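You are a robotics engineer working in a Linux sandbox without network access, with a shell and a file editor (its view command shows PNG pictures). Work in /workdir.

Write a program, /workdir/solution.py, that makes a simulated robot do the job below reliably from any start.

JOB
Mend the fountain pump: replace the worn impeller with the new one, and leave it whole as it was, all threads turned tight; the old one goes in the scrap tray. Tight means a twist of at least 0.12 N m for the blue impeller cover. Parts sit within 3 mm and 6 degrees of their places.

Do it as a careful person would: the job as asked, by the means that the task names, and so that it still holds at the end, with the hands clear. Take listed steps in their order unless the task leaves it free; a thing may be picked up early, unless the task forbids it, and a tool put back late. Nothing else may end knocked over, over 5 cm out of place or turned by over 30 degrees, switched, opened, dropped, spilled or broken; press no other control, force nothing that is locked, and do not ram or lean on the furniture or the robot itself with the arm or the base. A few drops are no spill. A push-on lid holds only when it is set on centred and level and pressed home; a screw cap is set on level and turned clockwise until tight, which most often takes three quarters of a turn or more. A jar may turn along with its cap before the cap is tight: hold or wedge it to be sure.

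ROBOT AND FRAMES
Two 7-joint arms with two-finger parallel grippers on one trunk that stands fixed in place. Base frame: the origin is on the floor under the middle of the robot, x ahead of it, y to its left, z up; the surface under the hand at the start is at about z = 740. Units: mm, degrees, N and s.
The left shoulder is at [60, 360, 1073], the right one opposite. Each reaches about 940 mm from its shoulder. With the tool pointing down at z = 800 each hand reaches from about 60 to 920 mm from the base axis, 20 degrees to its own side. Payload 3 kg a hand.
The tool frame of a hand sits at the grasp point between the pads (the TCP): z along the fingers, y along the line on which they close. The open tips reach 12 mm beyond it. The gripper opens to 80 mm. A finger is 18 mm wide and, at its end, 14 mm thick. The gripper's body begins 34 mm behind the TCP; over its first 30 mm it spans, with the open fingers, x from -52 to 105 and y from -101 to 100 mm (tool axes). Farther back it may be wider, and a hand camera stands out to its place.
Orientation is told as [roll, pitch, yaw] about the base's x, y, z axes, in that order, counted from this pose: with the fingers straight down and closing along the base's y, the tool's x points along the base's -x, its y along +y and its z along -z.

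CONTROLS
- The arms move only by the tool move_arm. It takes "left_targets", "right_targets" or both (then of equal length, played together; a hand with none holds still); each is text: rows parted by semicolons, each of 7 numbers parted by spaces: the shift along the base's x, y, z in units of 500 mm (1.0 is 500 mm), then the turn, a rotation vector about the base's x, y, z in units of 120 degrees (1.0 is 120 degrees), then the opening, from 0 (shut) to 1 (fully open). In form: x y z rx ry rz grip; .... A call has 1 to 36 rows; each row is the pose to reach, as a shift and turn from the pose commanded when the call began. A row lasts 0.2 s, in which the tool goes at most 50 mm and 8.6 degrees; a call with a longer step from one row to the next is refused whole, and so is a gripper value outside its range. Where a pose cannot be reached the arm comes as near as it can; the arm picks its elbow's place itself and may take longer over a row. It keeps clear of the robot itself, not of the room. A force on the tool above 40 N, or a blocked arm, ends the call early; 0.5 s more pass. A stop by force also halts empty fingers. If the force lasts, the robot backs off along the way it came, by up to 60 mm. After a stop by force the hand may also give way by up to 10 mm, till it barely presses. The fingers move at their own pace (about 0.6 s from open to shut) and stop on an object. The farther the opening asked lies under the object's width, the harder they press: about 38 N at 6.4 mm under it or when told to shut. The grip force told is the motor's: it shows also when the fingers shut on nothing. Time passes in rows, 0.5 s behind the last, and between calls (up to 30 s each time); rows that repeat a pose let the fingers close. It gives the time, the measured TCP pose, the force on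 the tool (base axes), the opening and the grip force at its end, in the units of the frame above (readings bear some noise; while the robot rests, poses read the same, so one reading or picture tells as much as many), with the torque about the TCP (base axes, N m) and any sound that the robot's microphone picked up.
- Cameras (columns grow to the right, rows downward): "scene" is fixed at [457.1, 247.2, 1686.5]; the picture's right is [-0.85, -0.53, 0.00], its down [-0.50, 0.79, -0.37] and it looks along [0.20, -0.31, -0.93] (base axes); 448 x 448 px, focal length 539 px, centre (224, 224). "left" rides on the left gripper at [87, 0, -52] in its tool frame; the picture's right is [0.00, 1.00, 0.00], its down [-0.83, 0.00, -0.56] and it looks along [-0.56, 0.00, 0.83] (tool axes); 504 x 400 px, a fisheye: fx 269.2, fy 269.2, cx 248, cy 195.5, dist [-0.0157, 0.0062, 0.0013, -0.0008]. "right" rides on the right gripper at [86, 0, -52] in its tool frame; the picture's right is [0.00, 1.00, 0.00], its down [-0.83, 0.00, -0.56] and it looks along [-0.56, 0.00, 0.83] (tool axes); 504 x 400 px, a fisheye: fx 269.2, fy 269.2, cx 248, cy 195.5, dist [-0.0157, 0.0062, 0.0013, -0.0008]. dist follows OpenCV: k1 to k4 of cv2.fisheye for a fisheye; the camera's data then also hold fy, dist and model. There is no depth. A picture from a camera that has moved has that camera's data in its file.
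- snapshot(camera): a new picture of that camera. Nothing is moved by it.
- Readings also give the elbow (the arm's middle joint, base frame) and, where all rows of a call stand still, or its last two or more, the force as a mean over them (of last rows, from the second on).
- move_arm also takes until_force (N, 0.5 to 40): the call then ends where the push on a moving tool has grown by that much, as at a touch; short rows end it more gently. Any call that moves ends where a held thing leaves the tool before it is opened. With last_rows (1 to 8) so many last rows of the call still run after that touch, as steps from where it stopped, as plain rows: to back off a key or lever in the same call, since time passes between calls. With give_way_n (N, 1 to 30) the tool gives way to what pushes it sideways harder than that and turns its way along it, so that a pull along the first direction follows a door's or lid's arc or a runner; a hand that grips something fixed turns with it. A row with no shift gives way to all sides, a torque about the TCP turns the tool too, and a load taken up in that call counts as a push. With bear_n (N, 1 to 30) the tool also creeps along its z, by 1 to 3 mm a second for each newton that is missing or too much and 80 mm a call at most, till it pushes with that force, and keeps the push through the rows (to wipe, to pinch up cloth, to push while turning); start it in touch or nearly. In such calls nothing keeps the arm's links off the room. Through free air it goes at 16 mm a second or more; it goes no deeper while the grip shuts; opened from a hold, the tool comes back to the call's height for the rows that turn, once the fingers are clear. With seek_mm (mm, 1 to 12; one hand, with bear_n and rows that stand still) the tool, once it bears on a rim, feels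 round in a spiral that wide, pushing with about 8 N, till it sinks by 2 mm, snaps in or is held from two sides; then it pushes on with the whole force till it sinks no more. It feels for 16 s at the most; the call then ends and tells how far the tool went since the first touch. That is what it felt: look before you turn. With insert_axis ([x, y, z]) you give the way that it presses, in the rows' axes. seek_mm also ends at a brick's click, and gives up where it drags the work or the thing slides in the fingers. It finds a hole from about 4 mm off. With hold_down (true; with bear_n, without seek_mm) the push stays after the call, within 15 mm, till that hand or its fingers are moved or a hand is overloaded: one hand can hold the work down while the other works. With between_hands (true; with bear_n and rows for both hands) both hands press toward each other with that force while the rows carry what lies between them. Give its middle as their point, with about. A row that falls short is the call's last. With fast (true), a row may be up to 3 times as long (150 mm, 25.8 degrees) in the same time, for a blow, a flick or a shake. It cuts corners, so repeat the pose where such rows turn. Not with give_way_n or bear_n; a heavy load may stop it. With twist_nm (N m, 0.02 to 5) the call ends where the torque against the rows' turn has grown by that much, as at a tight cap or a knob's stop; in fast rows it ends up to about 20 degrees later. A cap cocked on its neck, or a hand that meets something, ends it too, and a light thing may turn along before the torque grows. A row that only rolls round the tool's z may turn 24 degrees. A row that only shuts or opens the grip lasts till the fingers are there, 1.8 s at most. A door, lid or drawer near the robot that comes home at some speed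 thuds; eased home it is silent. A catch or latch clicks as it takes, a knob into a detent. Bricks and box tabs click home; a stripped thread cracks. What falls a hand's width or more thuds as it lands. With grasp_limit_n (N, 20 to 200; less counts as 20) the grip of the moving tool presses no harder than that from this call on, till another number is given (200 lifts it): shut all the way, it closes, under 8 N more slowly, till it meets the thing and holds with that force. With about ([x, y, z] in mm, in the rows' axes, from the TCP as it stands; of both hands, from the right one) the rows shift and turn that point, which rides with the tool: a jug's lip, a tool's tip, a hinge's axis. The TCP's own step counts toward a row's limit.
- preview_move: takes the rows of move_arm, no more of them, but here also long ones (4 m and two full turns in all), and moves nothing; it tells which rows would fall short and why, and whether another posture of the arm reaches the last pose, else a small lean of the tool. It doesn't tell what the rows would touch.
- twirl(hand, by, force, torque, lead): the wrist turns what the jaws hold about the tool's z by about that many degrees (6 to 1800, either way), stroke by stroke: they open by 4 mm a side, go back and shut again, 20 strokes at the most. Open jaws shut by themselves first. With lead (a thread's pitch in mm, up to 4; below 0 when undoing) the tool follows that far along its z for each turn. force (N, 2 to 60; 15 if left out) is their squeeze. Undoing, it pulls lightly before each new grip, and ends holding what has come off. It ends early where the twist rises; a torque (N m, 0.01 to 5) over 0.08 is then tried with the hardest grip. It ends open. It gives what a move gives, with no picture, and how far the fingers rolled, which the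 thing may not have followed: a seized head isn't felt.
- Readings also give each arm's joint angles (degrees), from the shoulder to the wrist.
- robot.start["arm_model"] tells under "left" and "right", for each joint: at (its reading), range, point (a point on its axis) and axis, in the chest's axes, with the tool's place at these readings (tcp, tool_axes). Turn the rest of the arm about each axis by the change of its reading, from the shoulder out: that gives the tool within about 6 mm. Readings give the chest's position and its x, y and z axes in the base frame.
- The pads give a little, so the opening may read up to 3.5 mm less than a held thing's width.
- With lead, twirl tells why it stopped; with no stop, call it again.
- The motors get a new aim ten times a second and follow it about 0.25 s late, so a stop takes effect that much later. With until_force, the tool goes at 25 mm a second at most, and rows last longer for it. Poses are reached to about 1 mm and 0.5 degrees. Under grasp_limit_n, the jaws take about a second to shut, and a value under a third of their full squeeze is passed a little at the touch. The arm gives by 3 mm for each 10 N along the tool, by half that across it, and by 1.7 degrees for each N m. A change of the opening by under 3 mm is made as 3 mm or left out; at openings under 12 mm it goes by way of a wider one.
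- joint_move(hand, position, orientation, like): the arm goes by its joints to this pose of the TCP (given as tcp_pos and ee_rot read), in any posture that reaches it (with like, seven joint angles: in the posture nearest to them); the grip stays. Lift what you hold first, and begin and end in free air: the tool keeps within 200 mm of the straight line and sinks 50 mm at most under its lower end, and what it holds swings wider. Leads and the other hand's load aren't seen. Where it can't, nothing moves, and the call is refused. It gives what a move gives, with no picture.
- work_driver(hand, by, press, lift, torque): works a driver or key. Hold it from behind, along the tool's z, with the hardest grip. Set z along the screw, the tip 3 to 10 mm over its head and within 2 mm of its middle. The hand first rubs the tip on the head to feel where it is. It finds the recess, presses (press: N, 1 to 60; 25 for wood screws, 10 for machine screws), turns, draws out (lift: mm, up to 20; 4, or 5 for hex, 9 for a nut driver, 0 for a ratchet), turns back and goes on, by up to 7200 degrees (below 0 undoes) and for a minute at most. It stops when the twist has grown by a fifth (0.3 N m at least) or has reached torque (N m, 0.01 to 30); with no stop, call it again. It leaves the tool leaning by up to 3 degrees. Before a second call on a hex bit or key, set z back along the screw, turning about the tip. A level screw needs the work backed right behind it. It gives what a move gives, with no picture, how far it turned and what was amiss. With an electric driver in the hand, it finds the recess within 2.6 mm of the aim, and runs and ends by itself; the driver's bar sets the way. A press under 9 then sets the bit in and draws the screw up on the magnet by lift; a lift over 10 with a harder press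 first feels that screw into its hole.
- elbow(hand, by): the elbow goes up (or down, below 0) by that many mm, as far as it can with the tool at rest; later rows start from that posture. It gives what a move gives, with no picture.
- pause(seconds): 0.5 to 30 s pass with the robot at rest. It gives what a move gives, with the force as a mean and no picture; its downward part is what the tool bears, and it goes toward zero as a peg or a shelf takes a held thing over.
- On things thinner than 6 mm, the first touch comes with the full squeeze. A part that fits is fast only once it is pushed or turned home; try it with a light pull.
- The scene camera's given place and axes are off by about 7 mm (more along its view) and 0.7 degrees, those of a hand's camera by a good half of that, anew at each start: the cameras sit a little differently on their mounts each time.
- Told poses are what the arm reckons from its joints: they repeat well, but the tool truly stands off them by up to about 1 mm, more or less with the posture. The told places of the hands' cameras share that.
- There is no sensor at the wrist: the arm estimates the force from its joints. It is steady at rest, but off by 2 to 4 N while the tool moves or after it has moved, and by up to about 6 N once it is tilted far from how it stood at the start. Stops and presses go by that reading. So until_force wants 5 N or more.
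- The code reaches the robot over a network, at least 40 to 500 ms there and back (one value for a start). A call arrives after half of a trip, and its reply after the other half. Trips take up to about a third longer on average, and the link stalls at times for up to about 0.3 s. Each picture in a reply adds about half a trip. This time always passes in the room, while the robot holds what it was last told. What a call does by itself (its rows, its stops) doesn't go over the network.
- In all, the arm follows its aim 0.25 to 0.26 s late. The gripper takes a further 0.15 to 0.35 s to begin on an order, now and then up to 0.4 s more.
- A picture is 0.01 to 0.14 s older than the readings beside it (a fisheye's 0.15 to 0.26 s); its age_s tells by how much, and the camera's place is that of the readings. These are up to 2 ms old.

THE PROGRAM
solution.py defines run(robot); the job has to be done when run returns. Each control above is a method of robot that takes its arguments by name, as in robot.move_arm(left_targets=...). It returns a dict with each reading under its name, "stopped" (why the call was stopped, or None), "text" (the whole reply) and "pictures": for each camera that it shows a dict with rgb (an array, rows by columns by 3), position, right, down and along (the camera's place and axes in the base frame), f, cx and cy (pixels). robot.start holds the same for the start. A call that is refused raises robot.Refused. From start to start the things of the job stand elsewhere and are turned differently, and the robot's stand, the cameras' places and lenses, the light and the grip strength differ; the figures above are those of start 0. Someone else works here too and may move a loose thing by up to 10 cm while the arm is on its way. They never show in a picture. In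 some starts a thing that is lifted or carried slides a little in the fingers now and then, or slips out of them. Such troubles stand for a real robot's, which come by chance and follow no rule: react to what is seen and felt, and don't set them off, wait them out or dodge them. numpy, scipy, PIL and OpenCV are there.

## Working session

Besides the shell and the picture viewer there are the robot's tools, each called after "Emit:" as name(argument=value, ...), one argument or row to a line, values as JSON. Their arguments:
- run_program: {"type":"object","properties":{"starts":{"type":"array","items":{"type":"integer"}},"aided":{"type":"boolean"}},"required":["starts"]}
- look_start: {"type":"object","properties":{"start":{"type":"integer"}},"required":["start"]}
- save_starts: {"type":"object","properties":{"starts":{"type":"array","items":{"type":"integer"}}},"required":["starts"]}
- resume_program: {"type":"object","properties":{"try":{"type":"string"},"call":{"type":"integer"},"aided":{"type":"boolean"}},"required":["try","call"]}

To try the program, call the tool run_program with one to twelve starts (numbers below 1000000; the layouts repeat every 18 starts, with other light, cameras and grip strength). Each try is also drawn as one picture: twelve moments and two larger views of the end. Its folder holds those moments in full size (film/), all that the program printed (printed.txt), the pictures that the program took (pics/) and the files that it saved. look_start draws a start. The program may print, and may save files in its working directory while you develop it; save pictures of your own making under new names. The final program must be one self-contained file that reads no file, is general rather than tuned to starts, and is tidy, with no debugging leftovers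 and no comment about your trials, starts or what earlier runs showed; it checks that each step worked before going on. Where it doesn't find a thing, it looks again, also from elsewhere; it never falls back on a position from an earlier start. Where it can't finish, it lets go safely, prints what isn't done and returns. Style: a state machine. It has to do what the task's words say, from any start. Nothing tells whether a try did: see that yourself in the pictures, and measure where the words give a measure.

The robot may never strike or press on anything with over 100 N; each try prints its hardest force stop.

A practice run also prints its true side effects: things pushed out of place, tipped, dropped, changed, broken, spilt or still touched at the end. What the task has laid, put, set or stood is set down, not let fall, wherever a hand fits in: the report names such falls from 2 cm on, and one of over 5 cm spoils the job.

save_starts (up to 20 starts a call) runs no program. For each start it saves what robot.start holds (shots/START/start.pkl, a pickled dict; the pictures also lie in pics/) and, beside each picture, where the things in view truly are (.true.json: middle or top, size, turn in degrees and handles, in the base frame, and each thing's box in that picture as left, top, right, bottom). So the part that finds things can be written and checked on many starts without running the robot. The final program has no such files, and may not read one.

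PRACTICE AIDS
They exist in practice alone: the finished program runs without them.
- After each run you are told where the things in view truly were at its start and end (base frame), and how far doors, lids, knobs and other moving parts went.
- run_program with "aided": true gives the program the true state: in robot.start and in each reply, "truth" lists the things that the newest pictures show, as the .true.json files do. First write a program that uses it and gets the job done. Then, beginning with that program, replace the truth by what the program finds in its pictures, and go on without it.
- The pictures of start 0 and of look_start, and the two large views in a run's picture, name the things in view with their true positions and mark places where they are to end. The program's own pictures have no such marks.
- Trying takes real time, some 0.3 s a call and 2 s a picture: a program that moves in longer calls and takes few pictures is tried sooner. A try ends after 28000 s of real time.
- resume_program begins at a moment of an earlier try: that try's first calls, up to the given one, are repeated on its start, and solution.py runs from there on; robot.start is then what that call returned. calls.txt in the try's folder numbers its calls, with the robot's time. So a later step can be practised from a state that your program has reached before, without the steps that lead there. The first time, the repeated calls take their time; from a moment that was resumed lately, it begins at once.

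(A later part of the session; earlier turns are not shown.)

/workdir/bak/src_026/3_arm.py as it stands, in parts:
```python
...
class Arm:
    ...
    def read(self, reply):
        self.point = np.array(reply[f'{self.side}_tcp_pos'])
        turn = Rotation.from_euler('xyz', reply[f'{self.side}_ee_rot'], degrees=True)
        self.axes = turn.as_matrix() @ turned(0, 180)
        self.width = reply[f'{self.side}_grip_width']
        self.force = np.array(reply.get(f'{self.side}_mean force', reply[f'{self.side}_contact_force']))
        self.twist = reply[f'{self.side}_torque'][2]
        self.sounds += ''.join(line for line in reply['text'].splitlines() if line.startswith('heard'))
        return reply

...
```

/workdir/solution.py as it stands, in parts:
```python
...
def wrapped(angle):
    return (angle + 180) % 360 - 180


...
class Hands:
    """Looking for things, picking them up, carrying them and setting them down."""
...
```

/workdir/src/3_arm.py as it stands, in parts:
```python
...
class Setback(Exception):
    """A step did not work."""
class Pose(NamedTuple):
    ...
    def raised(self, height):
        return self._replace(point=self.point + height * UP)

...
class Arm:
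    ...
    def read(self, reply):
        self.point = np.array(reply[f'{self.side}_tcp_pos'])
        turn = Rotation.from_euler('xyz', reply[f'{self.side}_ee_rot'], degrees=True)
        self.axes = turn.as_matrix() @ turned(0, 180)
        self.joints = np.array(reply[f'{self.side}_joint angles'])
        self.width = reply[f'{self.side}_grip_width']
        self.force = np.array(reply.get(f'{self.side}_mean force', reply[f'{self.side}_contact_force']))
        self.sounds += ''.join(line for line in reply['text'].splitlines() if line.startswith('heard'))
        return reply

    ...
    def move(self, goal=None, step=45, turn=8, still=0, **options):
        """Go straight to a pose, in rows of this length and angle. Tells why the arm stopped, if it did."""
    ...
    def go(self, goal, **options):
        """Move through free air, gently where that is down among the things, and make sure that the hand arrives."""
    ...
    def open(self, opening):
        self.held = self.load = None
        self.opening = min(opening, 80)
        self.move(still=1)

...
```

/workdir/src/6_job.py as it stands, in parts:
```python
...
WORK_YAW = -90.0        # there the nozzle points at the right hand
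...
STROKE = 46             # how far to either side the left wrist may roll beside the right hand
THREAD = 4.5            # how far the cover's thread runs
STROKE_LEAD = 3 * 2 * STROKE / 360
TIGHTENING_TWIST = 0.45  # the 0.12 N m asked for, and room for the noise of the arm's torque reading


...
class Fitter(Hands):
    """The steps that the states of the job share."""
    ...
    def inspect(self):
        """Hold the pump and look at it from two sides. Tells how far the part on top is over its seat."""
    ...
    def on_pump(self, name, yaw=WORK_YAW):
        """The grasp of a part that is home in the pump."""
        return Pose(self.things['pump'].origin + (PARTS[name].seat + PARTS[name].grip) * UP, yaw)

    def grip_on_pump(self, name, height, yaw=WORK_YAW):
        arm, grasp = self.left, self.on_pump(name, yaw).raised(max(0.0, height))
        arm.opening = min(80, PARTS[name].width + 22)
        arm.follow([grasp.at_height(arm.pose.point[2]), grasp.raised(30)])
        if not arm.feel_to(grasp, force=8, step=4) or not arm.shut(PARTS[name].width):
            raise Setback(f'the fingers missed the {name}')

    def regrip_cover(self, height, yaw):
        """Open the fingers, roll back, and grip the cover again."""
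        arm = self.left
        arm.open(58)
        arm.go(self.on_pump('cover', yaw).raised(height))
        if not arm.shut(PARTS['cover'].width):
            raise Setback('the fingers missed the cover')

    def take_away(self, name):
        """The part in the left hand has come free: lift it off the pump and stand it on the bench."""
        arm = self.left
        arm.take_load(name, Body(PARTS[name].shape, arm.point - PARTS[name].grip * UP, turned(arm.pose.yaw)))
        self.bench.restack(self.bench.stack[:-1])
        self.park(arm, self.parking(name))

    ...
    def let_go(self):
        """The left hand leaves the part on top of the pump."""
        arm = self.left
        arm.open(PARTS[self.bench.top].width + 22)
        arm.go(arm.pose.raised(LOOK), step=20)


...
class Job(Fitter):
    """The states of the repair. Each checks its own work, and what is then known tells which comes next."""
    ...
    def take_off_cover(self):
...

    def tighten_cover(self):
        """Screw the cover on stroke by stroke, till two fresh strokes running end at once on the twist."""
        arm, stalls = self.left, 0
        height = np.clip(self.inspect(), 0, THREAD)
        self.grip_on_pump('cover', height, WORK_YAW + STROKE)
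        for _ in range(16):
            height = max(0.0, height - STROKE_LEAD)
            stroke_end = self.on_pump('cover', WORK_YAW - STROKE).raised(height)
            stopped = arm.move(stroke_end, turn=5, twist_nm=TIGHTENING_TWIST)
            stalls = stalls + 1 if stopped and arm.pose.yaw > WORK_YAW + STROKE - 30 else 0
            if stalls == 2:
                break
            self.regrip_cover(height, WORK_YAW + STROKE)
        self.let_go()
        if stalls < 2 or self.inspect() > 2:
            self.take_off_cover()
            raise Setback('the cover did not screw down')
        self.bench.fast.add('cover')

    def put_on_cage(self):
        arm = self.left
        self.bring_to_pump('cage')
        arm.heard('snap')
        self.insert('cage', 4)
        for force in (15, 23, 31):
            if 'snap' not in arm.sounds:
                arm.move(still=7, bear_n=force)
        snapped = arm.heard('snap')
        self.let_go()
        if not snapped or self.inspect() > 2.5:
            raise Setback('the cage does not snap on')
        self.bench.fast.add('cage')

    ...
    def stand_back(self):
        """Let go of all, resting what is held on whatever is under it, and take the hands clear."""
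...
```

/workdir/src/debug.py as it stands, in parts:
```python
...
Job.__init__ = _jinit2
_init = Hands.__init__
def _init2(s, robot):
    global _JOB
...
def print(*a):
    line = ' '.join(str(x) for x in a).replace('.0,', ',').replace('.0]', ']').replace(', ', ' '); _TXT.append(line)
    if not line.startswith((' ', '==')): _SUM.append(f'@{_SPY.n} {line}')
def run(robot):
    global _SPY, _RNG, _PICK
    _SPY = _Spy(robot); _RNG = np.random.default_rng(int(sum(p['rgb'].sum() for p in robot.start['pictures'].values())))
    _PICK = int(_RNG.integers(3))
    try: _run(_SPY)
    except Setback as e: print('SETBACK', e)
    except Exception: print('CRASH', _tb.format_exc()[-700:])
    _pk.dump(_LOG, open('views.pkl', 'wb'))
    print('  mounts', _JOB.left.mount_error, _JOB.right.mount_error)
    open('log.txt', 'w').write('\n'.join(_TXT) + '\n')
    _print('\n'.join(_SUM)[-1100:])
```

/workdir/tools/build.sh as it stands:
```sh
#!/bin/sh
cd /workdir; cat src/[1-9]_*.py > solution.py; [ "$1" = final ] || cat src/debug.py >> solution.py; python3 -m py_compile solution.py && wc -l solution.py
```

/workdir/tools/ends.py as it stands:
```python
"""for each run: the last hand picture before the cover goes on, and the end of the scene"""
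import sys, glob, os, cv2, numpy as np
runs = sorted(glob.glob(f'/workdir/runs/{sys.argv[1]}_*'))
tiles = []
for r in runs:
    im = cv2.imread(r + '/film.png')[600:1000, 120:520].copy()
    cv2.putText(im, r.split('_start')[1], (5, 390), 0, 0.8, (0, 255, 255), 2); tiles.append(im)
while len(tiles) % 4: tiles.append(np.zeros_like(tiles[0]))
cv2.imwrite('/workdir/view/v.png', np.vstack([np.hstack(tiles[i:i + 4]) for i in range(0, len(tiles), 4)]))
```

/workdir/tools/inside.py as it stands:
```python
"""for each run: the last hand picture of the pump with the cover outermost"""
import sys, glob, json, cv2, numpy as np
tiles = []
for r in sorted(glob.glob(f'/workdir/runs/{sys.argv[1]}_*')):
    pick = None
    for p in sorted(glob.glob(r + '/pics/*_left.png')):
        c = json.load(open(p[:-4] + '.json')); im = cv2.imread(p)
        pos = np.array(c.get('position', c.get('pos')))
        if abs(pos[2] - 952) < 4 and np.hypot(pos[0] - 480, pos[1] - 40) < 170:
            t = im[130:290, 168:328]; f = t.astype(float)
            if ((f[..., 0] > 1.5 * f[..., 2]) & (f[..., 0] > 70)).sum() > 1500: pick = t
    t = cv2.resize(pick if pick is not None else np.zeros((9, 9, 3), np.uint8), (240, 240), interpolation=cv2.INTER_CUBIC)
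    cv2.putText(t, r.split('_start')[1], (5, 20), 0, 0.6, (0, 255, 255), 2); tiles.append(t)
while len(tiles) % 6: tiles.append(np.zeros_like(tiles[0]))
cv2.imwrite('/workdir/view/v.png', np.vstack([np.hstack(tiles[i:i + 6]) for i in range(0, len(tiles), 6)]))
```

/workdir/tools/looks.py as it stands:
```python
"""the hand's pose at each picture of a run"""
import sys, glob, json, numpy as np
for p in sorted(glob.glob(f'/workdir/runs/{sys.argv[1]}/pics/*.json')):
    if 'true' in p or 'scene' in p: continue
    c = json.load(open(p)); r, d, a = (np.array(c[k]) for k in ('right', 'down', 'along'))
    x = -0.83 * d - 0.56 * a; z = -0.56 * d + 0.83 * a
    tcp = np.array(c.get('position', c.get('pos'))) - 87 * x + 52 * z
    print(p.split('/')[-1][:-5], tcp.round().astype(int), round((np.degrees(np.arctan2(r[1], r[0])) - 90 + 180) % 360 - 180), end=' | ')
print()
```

```bash
cd /workdir
python3 - <<'E'
p='src/3_arm.py'; s=open(p).read()
old="""        self.sounds += ''.join("""
new="""        self.twist = reply[f'{self.side}_torque'][2]
        self.sounds += ''.join("""
assert s.count(old)==1; open(p,'w').write(s.replace(old,new))
p='src/6_job.py'; s=open(p).read()
old="TIGHTENING_TWIST = 0.45  # the 0.12 N m asked for, and room for the noise of the arm's torque reading\n"
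new="""STALLING_TWIST = 0.45   # ends a quick stroke
TIGHT_TWIST = 0.55      # the 0.12 N m asked for, and room for the error of the arm's torque reading
"""
assert old in s; s=s.replace(old,new)
old="""    def take_away(self, name):
"""
new='''    def turn_tight(self):
        """Edge the gripped cover on, never back, reading the twist at rest. Tells whether it has come tight."""
        arm, slack = self.left, self.left.twist
        for _ in range(24):
            arm.move(arm.pose._replace(yaw=arm.pose.yaw - 1.5), still=2)
            if arm.twist - slack > TIGHT_TWIST:
                return True
        return False

    def take_away(self, name):
'''
assert s.count(old)==1; s=s.replace(old,new)
a=s.index('    def tighten_cover(self):'); b=s.index('    def put_on_cage(self):')
s=s[:a]+'''    def tighten_cover(self):
        """Screw the cover on stroke by stroke. A stalled stroke may recoil, so the last degrees are made slowly."""
        height = np.clip(self.inspect(), 0, THREAD)
        self.grip_on_pump('cover', height, WORK_YAW + STROKE)
        for _ in range(16):
            height = max(0.0, height - STROKE_LEAD)
            stroke_end = self.on_pump('cover', WORK_YAW - STROKE).raised(height)
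            stalled = self.left.move(stroke_end, turn=5, twist_nm=STALLING_TWIST)
            self.regrip_cover(height, WORK_YAW + STROKE)
            if tight := stalled and self.turn_tight():
                break
        self.let_go()
        if not tight or self.inspect() > 2:
            self.take_off_cover()
            raise Setback('the cover did not screw down')
        self.bench.fast.add('cover')

'''+s[b:]
open(p,'w').write(s)
p='src/debug.py'; s=open(p).read()
old="_init = Hands.__init__\n"
new='''_PROBE = True
class _Done(Exception): pass
def _rel():
    _SPY.snapshot(camera='left'); t = _SPY.truth
    return wrapped(t['blue impeller cover']['yaw'] - t['fountain pump']['yaw'])
_tight = Fitter.turn_tight
def _tight2(s):
    y, z = s.left.pose.yaw, s.left.twist; ok = _tight(s)
    print(f'tight {ok} after {y - s.left.pose.yaw:.1f} deg, twist {z:.2f}->{s.left.twist:.2f}, w{s.left.width}'); return ok
Fitter.turn_tight = _tight2
_ins = Fitter.insert
def _ins2(s, name, play):
    if _PROBE and name == 'cover': s.left.go(s.left.pose._replace(yaw=s.left.pose.yaw + _RNG.uniform(-30, 30)))
    return _ins(s, name, play)
Fitter.insert = _ins2
_cage = Job.put_on_cage
def put_on_cage(s):
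    if not _PROBE: return _cage(s)
    h = s.inspect(); before = _rel(); s.grip_on_pump('cover', 0, WORK_YAW + 10); a = s.left; z = a.twist
    for i in range(20):
        a.move(a.pose._replace(yaw=a.pose.yaw - 1.5), still=2)
        if a.twist - z > 0.7: break
    print(f'probe: left at {before:.0f}, at {a.twist - z:.2f} Nm {_rel():.0f}, steps {i + 1}', 'CRACK' * ('crack' in a.sounds)); s.stand_back(); raise _Done
Job.put_on_cage = put_on_cage
_init = Hands.__init__
'''
assert s.count(old)==1; s=s.replace(old,new).replace("    except Setback as e: print('SETBACK', e)\n","    except _Done: pass\n    except Setback as e: print('SETBACK', e)\n")
open(p,'w').write(s)
E
tools/build.sh; grep -n "^_RESUME\|^_FORCE_PULL\|^_DROPS\|^_PROBE" solution.py
```

```text
1889 solution.py
1790:_DROPS = 0; _PH = 0.3; _PL = 0.1; _WHO = ('cage', 'cover', 'worn impeller', 'new impeller')
1817:_FORCE_PULL = False; _PULLED = {}
1834:_RESUME = False
1844:_PROBE = True
```

Emit:
run_program(
  starts=[47,3,8,15,3017,22],
  aided=true,
)

```text
start 47: the program ran to its end; ended at 520 s after 293 calls; force stops 0; side effects: none; picture: runs/057_start47/film.png
truly, at the start (base frame, mm): fountain pump middle [754.0, 199.0, 784.0], turned -38.0 degrees; new impeller middle [742.0, 86.0, 773.0], turned 19.0 degrees; blue impeller cover middle [736.0, 213.0, 810.0], turned -38.0 degrees; grey strainer cage middle [736.0, 213.0, 819.0], turned -38.0 degrees; scrap tray top [760.0, -185.0, 744.0], turned -90.0 degrees; scrap tray middle [760.0, -185.0, 757.0], turned -90.0 degrees
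truly, at the end (base frame, mm): fountain pump middle [477.0, 17.0, 784.0], turned -92.0 degrees; new impeller middle [477.0, 39.0, 799.0], turned -11.0 degrees; blue impeller cover middle [477.0, 40.0, 810.0], turned -103.0 degrees; grey strainer cage middle [460.0, 293.0, 761.0], turned -92.0 degrees; worn impeller middle [589.0, 141.0, 773.0], turned -94.0 degrees; scrap tray top [760.0, -185.0, 744.0], turned -90.0 degrees
@250 tight True after 4.5 deg twist -0.02->0.60 w47.0
@280 probe: left at -11 at 0.73 Nm -11 steps 9

start 3: the program ran to its end; ended at 513 s after 284 calls; force stops 0; side effects: none; picture: runs/057_start3/film.png
truly, at the start (base frame, mm): fountain pump middle [686.0, -125.0, 784.0], turned -112.0 degrees; new impeller middle [724.0, 10.0, 773.0], turned -26.0 degrees; blue impeller cover middle [694.0, -104.0, 810.0], turned -112.0 degrees; grey strainer cage middle [694.0, -104.0, 819.0], turned -112.0 degrees; scrap tray top [710.0, -335.0, 744.0], turned -90.0 degrees; scrap tray middle [710.0, -335.0, 757.0], turned -90.0 degrees
truly, at the end (base frame, mm): fountain pump middle [478.0, 17.0, 784.0], turned -91.0 degrees; new impeller middle [478.0, 40.0, 799.0], turned -70.0 degrees; blue impeller cover middle [478.0, 39.0, 810.0], turned -91.0 degrees; grey strainer cage middle [457.0, 292.0, 761.0], turned -90.0 degrees; worn impeller middle [460.0, 201.0, 755.0], turned -145.0 degrees; scrap tray top [710.0, -335.0, 744.0], turned -90.0 degrees; scrap tray middle [710.0, -335.0, 757.0], turned -90.0 degrees
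@135 take_out_worn: the worn impeller slipped out of the fingers
@249 tight True after 3.0 deg twist -0.06->0.53 w47.2
@272 probe: left at -1 at 0.80 Nm 0 steps 2

start 8: the program ran to its end; ended at 495 s after 295 calls; force stops 0; side effects: none; picture: runs/057_start8/film.png
truly, at the start (base frame, mm): fountain pump middle [690.0, 62.0, 784.0], turned -109.0 degrees; new impeller middle [631.0, 187.0, 773.0], turned 148.0 degrees; blue impeller cover middle [697.0, 84.0, 810.0], turned -109.0 degrees; grey strainer cage middle [697.0, 84.0, 819.0], turned -109.0 degrees; scrap tray top [710.0, -135.0, 744.0], turned -90.0 degrees; scrap tray middle [710.0, -135.0, 757.0], turned -90.0 degrees
truly, at the end (base frame, mm): fountain pump middle [480.0, 14.0, 784.0], turned -92.0 degrees; new impeller middle [480.0, 36.0, 799.0], turned 116.0 degrees; blue impeller cover middle [481.0, 37.0, 810.0], turned -121.0 degrees; grey strainer cage middle [459.0, 292.0, 761.0], turned -91.0 degrees; worn impeller middle [561.0, 135.0, 773.0], turned -11.0 degrees; scrap tray top [710.0, -135.0, 744.0], turned -90.0 degrees
@27 bring_pump: the pump has slid in the fingers
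@254 tight True after 3.0 deg twist -0.12->0.65 w46.5
@281 probe: left at -29 at 0.77 Nm -29 steps 6

start 15: the program ran to its end; ended at 570 s after 335 calls; force stops 0; side effects: none; picture: runs/057_start15/film.png
truly, at the start (base frame, mm): fountain pump middle [773.0, -59.0, 784.0], turned -109.0 degrees; new impeller middle [803.0, 52.0, 773.0], turned -12.0 degrees; blue impeller cover middle [780.0, -38.0, 810.0], turned -109.0 degrees; grey strainer cage middle [780.0, -38.0, 819.0], turned -109.0 degrees; scrap tray top [760.0, -285.0, 744.0], turned -90.0 degrees; scrap tray middle [760.0, -285.0, 757.0], turned -90.0 degrees; leaflet middle [952.0, 48.0, 873.0], turned -87.0 degrees
truly, at the end (base frame, mm): fountain pump middle [479.0, 13.0, 784.0], turned -94.0 degrees; new impeller middle [481.0, 36.0, 799.0], turned -47.0 degrees; blue impeller cover middle [481.0, 35.0, 810.0], turned -135.0 degrees; grey strainer cage middle [462.0, 291.0, 761.0], turned -94.0 degrees; worn impeller middle [591.0, 139.0, 773.0], turned -102.0 degrees; scrap tray top [760.0, -285.0, 744.0], turned -90.0 degrees; scrap tray middle [760.0, -285.0, 757.0], turned -90.0 degrees
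@138 take_out_worn: the worn impeller slipped out of the fingers
@297 tight True after 15.0 deg twist -0.05->0.66 w46.6
@320 probe: left at -41 at 0.74 Nm -41 steps 2

start 3017: the program ran to its end; ended at 542 s after 303 calls; force stops 0; side effects: none; picture: runs/057_start3017/film.png
truly, at the start (base frame, mm): fountain pump middle [754.0, 199.0, 784.0], turned -38.0 degrees; new impeller middle [742.0, 86.0, 773.0], turned 19.0 degrees; blue impeller cover middle [736.0, 213.0, 810.0], turned -38.0 degrees; grey strainer cage middle [736.0, 213.0, 819.0], turned -38.0 degrees; scrap tray top [760.0, -185.0, 744.0], turned -90.0 degrees; scrap tray middle [760.0, -185.0, 757.0], turned -90.0 degrees; leaflet middle [972.0, 34.0, 873.0], turned -96.0 degrees
truly, at the end (base frame, mm): fountain pump middle [479.0, 15.0, 784.0], turned -92.0 degrees; new impeller middle [481.0, 37.0, 799.0], turned -11.0 degrees; blue impeller cover middle [480.0, 37.0, 810.0], turned -136.0 degrees; grey strainer cage middle [460.0, 293.0, 761.0], turned -91.0 degrees; worn impeller middle [589.0, 139.0, 773.0], turned -91.0 degrees; scrap tray top [760.0, -185.0, 744.0], turned -90.0 degrees
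@253 tight True after 15.0 deg twist 0.02->0.72 w46.8
@290 probe: left at -44 at 0.72 Nm -44 steps 16

start 22: the program ran to its end; ended at 546 s after 311 calls; force stops 0; side effects: none; picture: runs/057_start22/film.png
truly, at the start (base frame, mm): fountain pump middle [731.0, 115.0, 784.0], turned -114.0 degrees; new impeller middle [870.0, 254.0, 773.0], turned -125.0 degrees; blue impeller cover middle [740.0, 136.0, 810.0], turned -114.0 degrees; grey strainer cage middle [740.0, 136.0, 819.0], turned -114.0 degrees; scrap tray top [710.0, -135.0, 744.0], turned -90.0 degrees; scrap tray middle [710.0, -135.0, 757.0], turned -90.0 degrees; leaflet middle [930.0, -15.0, 873.0], turned -85.0 degrees
truly, at the end (base frame, mm): fountain pump middle [477.0, 13.0, 784.0], turned -91.0 degrees; new impeller middle [476.0, 35.0, 799.0], turned -156.0 degrees; blue impeller cover middle [477.0, 36.0, 810.0], turned -124.0 degrees; grey strainer cage middle [457.0, 291.0, 761.0], turned -90.0 degrees; worn impeller middle [587.0, 139.0, 773.0], turned -91.0 degrees; scrap tray top [710.0, -135.0, 744.0], turned -90.0 degrees
@265 tight True after 3.0 deg twist 0.03->0.60 w46.6
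@294 probe: left at -33 at 0.72 Nm -33 steps 8
```

```bash
cd /workdir; sed -i 's/^_PROBE = True/_PROBE = False/' src/debug.py; tools/build.sh final; awk 'length>120' solution.py | wc -l; grep -c -E "_SPY|truth|pickle" solution.py; cp solution.py bak/final_058.py; cp -r src bak/src_058
```

```text
1702 solution.py
0
0
```

Emit:
run_program(
  starts=[3024,3025,3026,3027,3028,3029,3030,3031,3032,3033,3034,3035],
)

```text
start 3024: the program ran to its end; ended at 579 s after 365 calls; force stops 0; side effects: none; picture: runs/058_start3024/film.png
truly, at the start (base frame, mm): fountain pump middle [624.0, 87.0, 784.0], turned -93.0 degrees; new impeller middle [717.0, 59.0, 773.0], turned -88.0 degrees; blue impeller cover middle [625.0, 109.0, 810.0], turned -93.0 degrees; grey strainer cage middle [625.0, 109.0, 819.0], turned -93.0 degrees; scrap tray top [655.0, -156.0, 744.0], turned -77.0 degrees; scrap tray middle [655.0, -156.0, 757.0], turned -77.0 degrees
truly, at the end (base frame, mm): fountain pump middle [624.0, 88.0, 784.0], turned -93.0 degrees; blue impeller cover middle [625.0, 110.0, 810.0], turned 84.0 degrees; grey strainer cage middle [625.0, 110.0, 819.0], turned -93.0 degrees; worn impeller middle [657.0, -157.0, 777.0], turned -30.0 degrees; scrap tray top [655.0, -156.0, 744.0], turned -77.0 degrees; scrap tray middle [655.0, -156.0, 757.0], turned -77.0 degrees
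The pump is mended.

start 3025: the program ran to its end; ended at 646 s after 390 calls; force stops 0; side effects: none; picture: runs/058_start3025/film.png
truly, at the start (base frame, mm): fountain pump middle [689.0, 45.0, 784.0], turned -109.0 degrees; new impeller middle [799.0, 18.0, 773.0], turned 10.0 degrees; blue impeller cover middle [696.0, 66.0, 810.0], turned -109.0 degrees; grey strainer cage middle [696.0, 66.0, 819.0], turned -109.0 degrees; scrap tray top [760.0, -235.0, 744.0], turned -90.0 degrees; scrap tray middle [760.0, -235.0, 757.0], turned -90.0 degrees
truly, at the end (base frame, mm): fountain pump middle [689.0, 46.0, 784.0], turned -111.0 degrees; blue impeller cover middle [697.0, 67.0, 810.0], turned -145.0 degrees; grey strainer cage middle [697.0, 67.0, 819.0], turned -110.0 degrees; worn impeller middle [761.0, -236.0, 777.0], turned -90.0 degrees; scrap tray top [760.0, -235.0, 744.0], turned -90.0 degrees; scrap tray middle [760.0, -235.0, 757.0], turned -90.0 degrees
The pump is mended.

start 3026: the program ran to its end; ended at 675 s after 438 calls; force stops 0; side effects: none; picture: runs/058_start3026/film.png
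truly, at the start (base frame, mm): fountain pump middle [715.0, 73.0, 784.0], turned -55.0 degrees; new impeller middle [723.0, 339.0, 773.0], turned -6.0 degrees; blue impeller cover middle [702.0, 91.0, 810.0], turned -55.0 degrees; grey strainer cage middle [702.0, 91.0, 819.0], turned -55.0 degrees; scrap tray top [720.0, -93.0, 744.0], turned -175.0 degrees; scrap tray middle [720.0, -93.0, 757.0], turned -175.0 degrees
truly, at the end (base frame, mm): fountain pump middle [716.0, 75.0, 784.0], turned -56.0 degrees; blue impeller cover middle [704.0, 93.0, 810.0], turned -89.0 degrees; grey strainer cage middle [704.0, 93.0, 819.0], turned -67.0 degrees; worn impeller middle [722.0, -94.0, 777.0], turned -77.0 degrees; scrap tray top [720.0, -93.0, 744.0], turned -175.0 degrees
bring_pump: the left hand did not get to its pose
put_on_cage: the cage slipped out of the fingers
put_on_cage: the cage has slid in the fingers
The pump is mended.

start 3027: the program ran to its end; ended at 635 s after 368 calls; force stops 0; side effects: none; picture: runs/058_start3027/film.png
truly, at the start (base frame, mm): fountain pump middle [686.0, -125.0, 784.0], turned -112.0 degrees; new impeller middle [724.0, 10.0, 773.0], turned -26.0 degrees; blue impeller cover middle [694.0, -104.0, 810.0], turned -112.0 degrees; grey strainer cage middle [694.0, -104.0, 819.0], turned -112.0 degrees; scrap tray top [710.0, -335.0, 744.0], turned -90.0 degrees; scrap tray middle [710.0, -335.0, 757.0], turned -90.0 degrees
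truly, at the end (base frame, mm): fountain pump middle [686.0, -125.0, 784.0], turned -114.0 degrees; blue impeller cover middle [695.0, -104.0, 810.0], turned -148.0 degrees; grey strainer cage middle [695.0, -104.0, 819.0], turned -113.0 degrees; worn impeller middle [711.0, -338.0, 777.0], turned -91.0 degrees; scrap tray top [710.0, -335.0, 744.0], turned -90.0 degrees; scrap tray middle [710.0, -335.0, 757.0], turned -90.0 degrees
The pump is mended.

start 3028: the program ran to its end; ended at 652 s after 411 calls; force stops 0; side effects: none; picture: runs/058_start3028/film.png
truly, at the start (base frame, mm): fountain pump middle [731.0, 115.0, 784.0], turned -114.0 degrees; new impeller middle [870.0, 254.0, 773.0], turned -125.0 degrees; blue impeller cover middle [740.0, 136.0, 810.0], turned -114.0 degrees; grey strainer cage middle [740.0, 136.0, 819.0], turned -114.0 degrees; scrap tray top [710.0, -135.0, 744.0], turned -90.0 degrees; scrap tray middle [710.0, -135.0, 757.0], turned -90.0 degrees
truly, at the end (base frame, mm): fountain pump middle [730.0, 116.0, 784.0], turned -117.0 degrees; blue impeller cover middle [740.0, 136.0, 810.0], turned -179.0 degrees; grey strainer cage middle [740.0, 136.0, 819.0], turned -116.0 degrees; worn impeller middle [712.0, -136.0, 777.0], turned -90.0 degrees; scrap tray top [710.0, -135.0, 744.0], turned -90.0 degrees
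put_on_cover: the cover does not rest where or how it was believed to
The pump is mended.

start 3029: the program ran to its end; ended at 639 s after 369 calls; force stops 0; side effects: none; picture: runs/058_start3029/film.png
truly, at the start (base frame, mm): fountain pump middle [762.0, -37.0, 784.0], turned -56.0 degrees; new impeller middle [667.0, 20.0, 773.0], turned -24.0 degrees; blue impeller cover middle [750.0, -19.0, 810.0], turned -56.0 degrees; grey strainer cage middle [750.0, -19.0, 819.0], turned -56.0 degrees; scrap tray top [760.0, -235.0, 744.0], turned -90.0 degrees; scrap tray middle [760.0, -235.0, 757.0], turned -90.0 degrees
truly, at the end (base frame, mm): fountain pump middle [761.0, -36.0, 784.0], turned -57.0 degrees; blue impeller cover middle [748.0, -17.0, 810.0], turned -92.0 degrees; grey strainer cage middle [748.0, -17.0, 819.0], turned -56.0 degrees; worn impeller middle [764.0, -235.0, 777.0], turned -90.0 degrees; scrap tray top [760.0, -235.0, 744.0], turned -90.0 degrees; scrap tray middle [760.0, -235.0, 757.0], turned -90.0 degrees
The pump is mended.

start 3030: the program ran to its end; ended at 605 s after 388 calls; force stops 0; side effects: none; picture: runs/058_start3030/film.png
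truly, at the start (base frame, mm): fountain pump middle [663.0, 135.0, 784.0], turned -139.0 degrees; new impeller middle [761.0, 177.0, 773.0], turned 80.0 degrees; blue impeller cover middle [680.0, 149.0, 810.0], turned -139.0 degrees; grey strainer cage middle [680.0, 149.0, 819.0], turned -139.0 degrees; scrap tray top [710.0, -235.0, 744.0], turned -90.0 degrees; scrap tray middle [710.0, -235.0, 757.0], turned -90.0 degrees
truly, at the end (base frame, mm): fountain pump middle [662.0, 134.0, 784.0], turned -141.0 degrees; blue impeller cover middle [680.0, 148.0, 810.0], turned -142.0 degrees; grey strainer cage middle [680.0, 148.0, 819.0], turned -141.0 degrees; worn impeller middle [711.0, -235.0, 777.0], turned -90.0 degrees; scrap tray top [710.0, -235.0, 744.0], turned -90.0 degrees; scrap tray middle [710.0, -235.0, 757.0], turned -90.0 degrees
put_on_cover: the cover does not rest where or how it was believed to
The pump is mended.

start 3031: the program ran to its end; ended at 644 s after 368 calls; force stops 0; side effects: none; picture: runs/058_start3031/film.png
truly, at the start (base frame, mm): fountain pump middle [720.0, -85.0, 784.0], turned -32.0 degrees; new impeller middle [727.0, 59.0, 773.0], turned 85.0 degrees; blue impeller cover middle [701.0, -73.0, 810.0], turned -32.0 degrees; grey strainer cage middle [701.0, -73.0, 819.0], turned -32.0 degrees; scrap tray top [760.0, -335.0, 744.0], turned -90.0 degrees; scrap tray middle [760.0, -335.0, 757.0], turned -90.0 degrees; leaflet middle [983.0, -47.0, 873.0], turned -93.0 degrees
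truly, at the end (base frame, mm): fountain pump middle [721.0, -83.0, 784.0], turned -31.0 degrees; blue impeller cover middle [701.0, -72.0, 810.0], turned -66.0 degrees; grey strainer cage middle [701.0, -72.0, 819.0], turned -30.0 degrees; worn impeller middle [764.0, -338.0, 777.0], turned -89.0 degrees; scrap tray top [760.0, -335.0, 744.0], turned -90.0 degrees; scrap tray middle [760.0, -335.0, 757.0], turned -90.0 degrees
The pump is mended.

start 3032: the program ran to its end; ended at 758 s after 428 calls; force stops 0; side effects: none; picture: runs/058_start3032/film.png
truly, at the start (base frame, mm): fountain pump middle [690.0, 62.0, 784.0], turned -109.0 degrees; new impeller middle [631.0, 187.0, 773.0], turned 148.0 degrees; blue impeller cover middle [697.0, 84.0, 810.0], turned -109.0 degrees; grey strainer cage middle [697.0, 84.0, 819.0], turned -109.0 degrees; scrap tray top [710.0, -135.0, 744.0], turned -90.0 degrees; scrap tray middle [710.0, -135.0, 757.0], turned -90.0 degrees
truly, at the end (base frame, mm): fountain pump middle [690.0, 63.0, 784.0], turned -110.0 degrees; blue impeller cover middle [698.0, 84.0, 810.0], turned -144.0 degrees; grey strainer cage middle [698.0, 84.0, 819.0], turned -110.0 degrees; worn impeller middle [707.0, -137.0, 777.0], turned 128.0 degrees; scrap tray top [710.0, -135.0, 744.0], turned -90.0 degrees
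take_out_worn: the worn impeller slipped out of the fingers
scrap_worn: the worn impeller slipped out of the fingers
The pump is mended.

start 3033: the program ran to its end; ended at 566 s after 366 calls; force stops 0; side effects: none; picture: runs/058_start3033/film.png
truly, at the start (base frame, mm): fountain pump middle [563.0, 57.0, 784.0], turned -141.0 degrees; new impeller middle [680.0, 62.0, 773.0], turned -120.0 degrees; blue impeller cover middle [580.0, 71.0, 810.0], turned -141.0 degrees; grey strainer cage middle [580.0, 71.0, 819.0], turned -141.0 degrees; scrap tray top [710.0, -185.0, 744.0], turned -90.0 degrees; scrap tray middle [710.0, -185.0, 757.0], turned -90.0 degrees; leaflet middle [895.0, 34.0, 873.0], turned -89.0 degrees
truly, at the end (base frame, mm): fountain pump middle [561.0, 58.0, 784.0], turned -142.0 degrees; blue impeller cover middle [579.0, 71.0, 810.0], turned -177.0 degrees; grey strainer cage middle [579.0, 71.0, 819.0], turned -142.0 degrees; worn impeller middle [708.0, -189.0, 777.0], turned -89.0 degrees; scrap tray top [710.0, -185.0, 744.0], turned -90.0 degrees; scrap tray middle [710.0, -185.0, 757.0], turned -90.0 degrees
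The pump is mended.

start 3034: the program ran to its end; ended at 608 s after 367 calls; force stops 0; side effects: none; picture: runs/058_start3034/film.png
truly, at the start (base frame, mm): fountain pump middle [584.0, 67.0, 784.0], turned -120.0 degrees; new impeller middle [699.0, 59.0, 773.0], turned 147.0 degrees; blue impeller cover middle [595.0, 87.0, 810.0], turned -120.0 degrees; grey strainer cage middle [595.0, 87.0, 819.0], turned -120.0 degrees; scrap tray top [710.0, -235.0, 744.0], turned -90.0 degrees; scrap tray middle [710.0, -235.0, 757.0], turned -90.0 degrees; leaflet middle [876.0, 130.0, 873.0], turned -93.0 degrees
truly, at the end (base frame, mm): fountain pump middle [584.0, 69.0, 784.0], turned -123.0 degrees; blue impeller cover middle [596.0, 88.0, 810.0], turned -155.0 degrees; grey strainer cage middle [596.0, 88.0, 819.0], turned -120.0 degrees; worn impeller middle [709.0, -236.0, 777.0], turned -90.0 degrees; scrap tray top [710.0, -235.0, 744.0], turned -90.0 degrees; scrap tray middle [710.0, -235.0, 757.0], turned -90.0 degrees
The pump is mended.

start 3035: the program ran to its end; ended at 610 s after 385 calls; force stops 0; side effects: none; picture: runs/058_start3035/film.png
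truly, at the start (base frame, mm): fountain pump middle [754.0, 200.0, 784.0], turned -38.0 degrees; new impeller middle [742.0, 87.0, 773.0], turned 19.0 degrees; blue impeller cover middle [736.0, 213.0, 810.0], turned -38.0 degrees; grey strainer cage middle [736.0, 213.0, 819.0], turned -38.0 degrees; scrap tray top [760.0, -185.0, 744.0], turned -90.0 degrees; scrap tray middle [760.0, -185.0, 757.0], turned -90.0 degrees
truly, at the end (base frame, mm): fountain pump middle [754.0, 202.0, 784.0], turned -36.0 degrees; blue impeller cover middle [736.0, 215.0, 810.0], turned -69.0 degrees; grey strainer cage middle [736.0, 215.0, 819.0], turned -37.0 degrees; worn impeller middle [761.0, -188.0, 777.0], turned -92.0 degrees; scrap tray top [760.0, -185.0, 744.0], turned -90.0 degrees
The pump is mended.
```

```bash
cd /workdir; cmp solution.py bak/final_058.py && echo same
python3 tools/ends.py 058; python3 -c "
import cv2; im=cv2.imread('view/v.png'); cv2.imwrite('view/ends58.png', cv2.resize(im,None,fx=.8,fy=.8,interpolation=cv2.INTER_AREA))"; python3 tools/inside.py 058; cp view/v.png view/inside58.png
python3 tools/looks.py 058_start3024 | tr '|' '\n' | sed -n 12,40p | tr '\n' '|'
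```

```text
same
 066_left [454  40 900] -130 | 092_left [434 289 832] -90 | 099_left [454  40 900] -50 | 103_left [453  39 900] -130 | 148_left [522 159 821] -150 | 152_left [454  39 900] -50 | 156_left [453  39 900] -130 | 174_left [590 139 865] -30 | 179_left [455  39 900] -50 | 182_left [453  38 900] -130 | 187_left [715  58 865] -60 | 191_left [715  60 822] -60 | 201_left [423 118 892] -60 | 214_left [454  38 901] -50 | 218_left [453  38 900] -130 | 222_left [453  37 900] -50 | 225_left [452  37 900] -130 | 230_left [525 161 821] 0 | 234_left [525 160 779] 0 | 240_left [525 160 864] 0 | 253_left [453  38 900] -50 | 257_left [452  37 901] -130 | 297_left [453  38 900] -50 | 300_left [452  37 900] -130 | 304_left [452  38 900] -50 | 307_left [452  38 900] -130 | 312_left [434 290 833] -60 | 315_left [433 290 790] -60 | 323_left [472 192 876] -60 |
```

View /workdir/view/inside58.png

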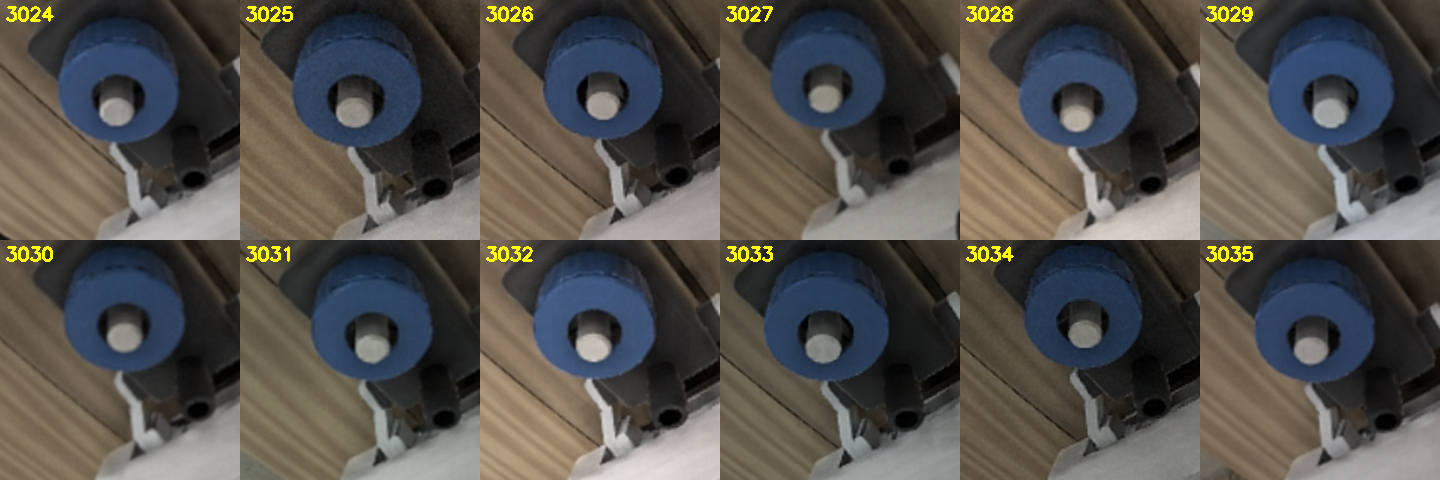

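View /workdir/view/ends58.png

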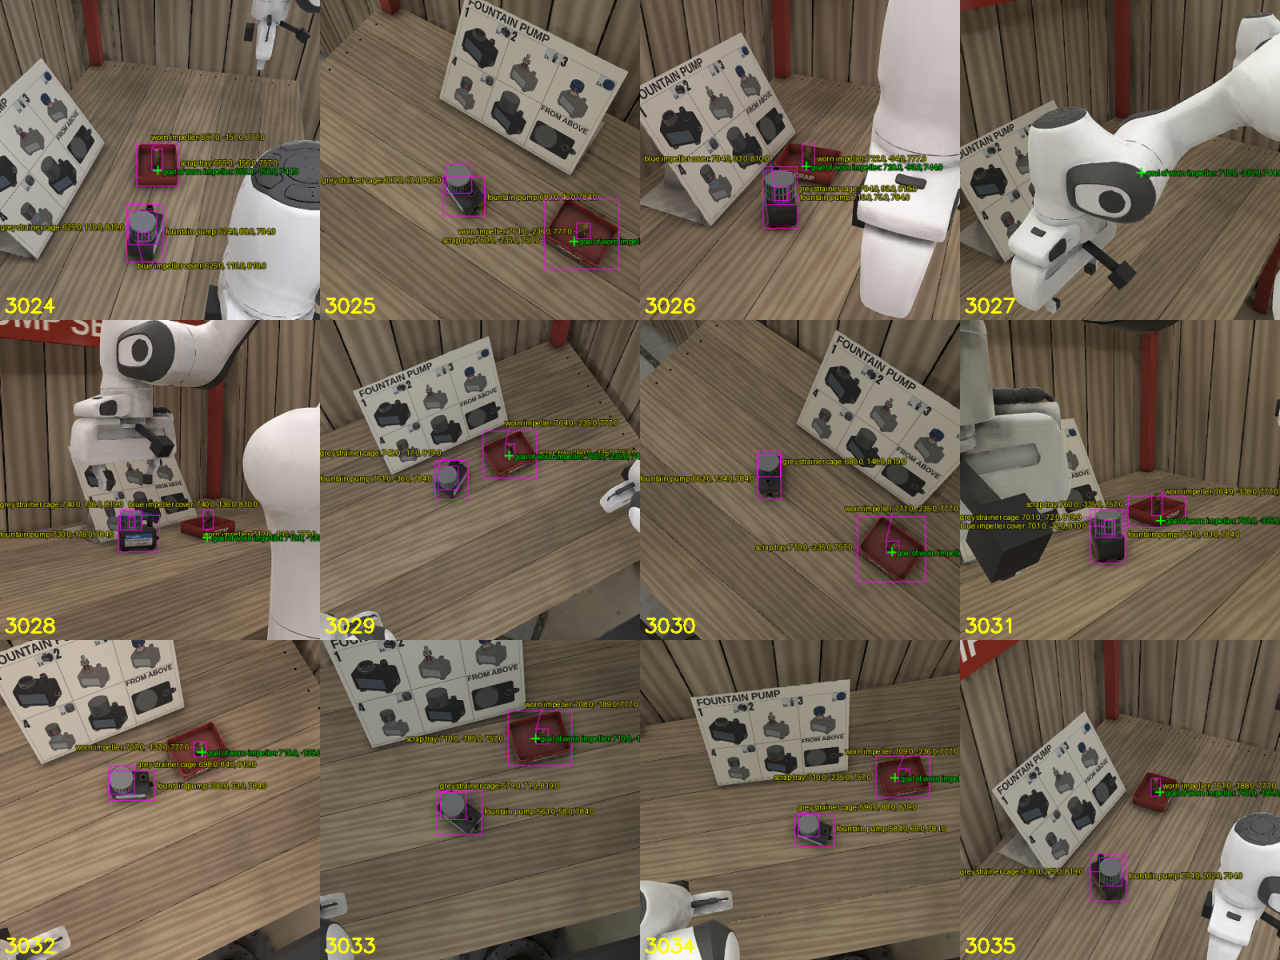

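Emit:
run_program(
  starts=[3036,3037,3038,3039,3040,3041],
)

```text
start 3036: the program ran to its end; ended at 689 s after 401 calls; force stops 0; side effects: none; picture: runs/059_start3036/film.png
truly, at the start (base frame, mm): fountain pump middle [748.0, 36.0, 784.0], turned -157.0 degrees; new impeller middle [850.0, -5.0, 773.0], turned -173.0 degrees; blue impeller cover middle [769.0, 44.0, 810.0], turned -157.0 degrees; grey strainer cage middle [769.0, 44.0, 819.0], turned -157.0 degrees; scrap tray top [810.0, -285.0, 744.0], turned -90.0 degrees; scrap tray middle [810.0, -285.0, 757.0], turned -90.0 degrees
truly, at the end (base frame, mm): fountain pump middle [750.0, 36.0, 784.0], turned -157.0 degrees; blue impeller cover middle [771.0, 45.0, 810.0], turned 169.0 degrees; grey strainer cage middle [771.0, 45.0, 819.0], turned -156.0 degrees; worn impeller middle [810.0, -286.0, 777.0], turned -91.0 degrees; scrap tray top [810.0, -285.0, 744.0], turned -90.0 degrees
The pump is mended.

start 3037: the program ran to its end; ended at 716 s after 387 calls; force stops 0; side effects: none; picture: runs/059_start3037/film.png
truly, at the start (base frame, mm): fountain pump middle [664.0, -14.0, 784.0], turned -89.0 degrees; new impeller middle [651.0, 80.0, 773.0], turned -51.0 degrees; blue impeller cover middle [663.0, 9.0, 810.0], turned -89.0 degrees; grey strainer cage middle [663.0, 9.0, 819.0], turned -89.0 degrees; scrap tray top [710.0, -235.0, 744.0], turned -90.0 degrees; scrap tray middle [710.0, -235.0, 757.0], turned -90.0 degrees; leaflet middle [890.0, 75.0, 873.0], turned -93.0 degrees
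truly, at the end (base frame, mm): fountain pump middle [664.0, -12.0, 784.0], turned -89.0 degrees; blue impeller cover middle [664.0, 10.0, 810.0], turned -61.0 degrees; grey strainer cage middle [664.0, 10.0, 819.0], turned -90.0 degrees; worn impeller middle [710.0, -240.0, 777.0], turned 179.0 degrees; scrap tray top [710.0, -235.0, 744.0], turned -90.0 degrees; scrap tray middle [710.0, -235.0, 757.0], turned -90.0 degrees
put_on_cover: the cover does not rest where or how it was believed to
The pump is mended.

start 3038: the program ran to its end; ended at 626 s after 406 calls; force stops 0; side effects: none; picture: runs/059_start3038/film.png
truly, at the start (base frame, mm): fountain pump middle [738.0, -29.0, 784.0], turned -137.0 degrees; new impeller middle [815.0, 109.0, 773.0], turned 79.0 degrees; blue impeller cover middle [754.0, -13.0, 810.0], turned -137.0 degrees; grey strainer cage middle [754.0, -13.0, 819.0], turned -137.0 degrees; scrap tray top [760.0, -235.0, 744.0], turned -90.0 degrees; scrap tray middle [760.0, -235.0, 757.0], turned -90.0 degrees
truly, at the end (base frame, mm): fountain pump middle [737.0, -29.0, 784.0], turned -139.0 degrees; blue impeller cover middle [754.0, -14.0, 810.0], turned -173.0 degrees; grey strainer cage middle [754.0, -14.0, 819.0], turned -138.0 degrees; worn impeller middle [760.0, -238.0, 777.0], turned -90.0 degrees; scrap tray top [760.0, -235.0, 744.0], turned -90.0 degrees; scrap tray middle [760.0, -235.0, 757.0], turned -90.0 degrees
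put_on_cage: the cage does not rest where or how it was believed to
The pump is mended.

start 3039: the program ran to its end; ended at 842 s after 497 calls; force stops 0; side effects: none; picture: runs/059_start3039/film.png
truly, at the start (base frame, mm): fountain pump middle [773.0, -59.0, 784.0], turned -109.0 degrees; new impeller middle [803.0, 51.0, 773.0], turned -12.0 degrees; blue impeller cover middle [780.0, -38.0, 810.0], turned -109.0 degrees; grey strainer cage middle [780.0, -38.0, 819.0], turned -109.0 degrees; scrap tray top [760.0, -285.0, 744.0], turned -90.0 degrees; scrap tray middle [760.0, -285.0, 757.0], turned -90.0 degrees; leaflet middle [952.0, 48.0, 873.0], turned -87.0 degrees
truly, at the end (base frame, mm): fountain pump middle [774.0, -59.0, 784.0], turned -107.0 degrees; blue impeller cover middle [780.0, -38.0, 810.0], turned -141.0 degrees; grey strainer cage middle [780.0, -38.0, 819.0], turned -107.0 degrees; worn impeller middle [762.0, -289.0, 777.0], turned -31.0 degrees; scrap tray top [760.0, -285.0, 744.0], turned -90.0 degrees; scrap tray middle [760.0, -285.0, 757.0], turned -90.0 degrees
put_in_new: the new impeller has slid in the fingers
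scrap_worn: the worn impeller slipped out of the fingers
scrap_worn: the worn impeller slipped out of the fingers
The pump is mended.

start 3040: the program ran to its end; ended at 723 s after 368 calls; force stops 0; side effects: none; picture: runs/059_start3040/film.png
truly, at the start (base frame, mm): fountain pump middle [701.0, 92.0, 784.0], turned -64.0 degrees; new impeller middle [734.0, 215.0, 773.0], turned -167.0 degrees; blue impeller cover middle [691.0, 112.0, 810.0], turned -64.0 degrees; grey strainer cage middle [691.0, 112.0, 819.0], turned -64.0 degrees; scrap tray top [760.0, -185.0, 744.0], turned -90.0 degrees; scrap tray middle [760.0, -185.0, 757.0], turned -90.0 degrees
truly, at the end (base frame, mm): fountain pump middle [702.0, 94.0, 784.0], turned -64.0 degrees; blue impeller cover middle [692.0, 114.0, 810.0], turned -99.0 degrees; grey strainer cage middle [692.0, 114.0, 819.0], turned -64.0 degrees; worn impeller middle [761.0, -188.0, 777.0], turned -89.0 degrees; scrap tray top [760.0, -185.0, 744.0], turned -90.0 degrees
The pump is mended.

start 3041: the program ran to its end; ended at 586 s after 371 calls; force stops 0; side effects: none; picture: runs/059_start3041/film.png
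truly, at the start (base frame, mm): fountain pump middle [769.0, -44.0, 784.0], turned -65.0 degrees; new impeller middle [710.0, 160.0, 773.0], turned 151.0 degrees; blue impeller cover middle [759.0, -24.0, 810.0], turned -65.0 degrees; grey strainer cage middle [759.0, -24.0, 819.0], turned -65.0 degrees; scrap tray top [760.0, -235.0, 744.0], turned -90.0 degrees; scrap tray middle [760.0, -235.0, 757.0], turned -90.0 degrees
truly, at the end (base frame, mm): fountain pump middle [768.0, -42.0, 784.0], turned -65.0 degrees; blue impeller cover middle [758.0, -21.0, 810.0], turned -100.0 degrees; grey strainer cage middle [758.0, -21.0, 819.0], turned -65.0 degrees; worn impeller middle [763.0, -233.0, 777.0], turned -90.0 degrees; scrap tray top [760.0, -235.0, 744.0], turned -90.0 degrees; scrap tray middle [760.0, -235.0, 757.0], turned -90.0 degrees
The pump is mended.
```

```bash
cd /workdir; cmp solution.py bak/final_058.py && cmp solution.py runs/059_start3041/solution.py && echo "solution.py is the tested final build"
python3 tools/inside.py 059; cp view/v.png view/a.png; python3 tools/ends.py 059; python3 -c "
import cv2, numpy as np
a=cv2.imread('view/a.png'); b=cv2.imread('view/v.png'); b=cv2.resize(b,(1440,720),interpolation=cv2.INTER_AREA); cv2.imwrite('view/last.png', np.vstack([a,b]))"
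grep -H -v "is mended" runs/058_*/printed.txt runs/059_*/printed.txt | sed 's#runs/##; s#/printed.txt##'; python3 -m py_compile solution.py && grep -n -i -E "truth|pickle|_SPY|debug|open\(['\"]" solution.py | wc -l
```

```text
solution.py is the tested final build
058_start3026:bring_pump: the left hand did not get to its pose
058_start3026:put_on_cage: the cage slipped out of the fingers
058_start3026:put_on_cage: the cage has slid in the fingers
058_start3028:put_on_cover: the cover does not rest where or how it was believed to
058_start3030:put_on_cover: the cover does not rest where or how it was believed to
058_start3032:take_out_worn: the worn impeller slipped out of the fingers
058_start3032:scrap_worn: the worn impeller slipped out of the fingers
059_start3037:put_on_cover: the cover does not rest where or how it was believed to
059_start3038:put_on_cage: the cage does not rest where or how it was believed to
059_start3039:put_in_new: the new impeller has slid in the fingers
059_start3039:scrap_worn: the worn impeller slipped out of the fingers
059_start3039:scrap_worn: the worn impeller slipped out of the fingers
0
```

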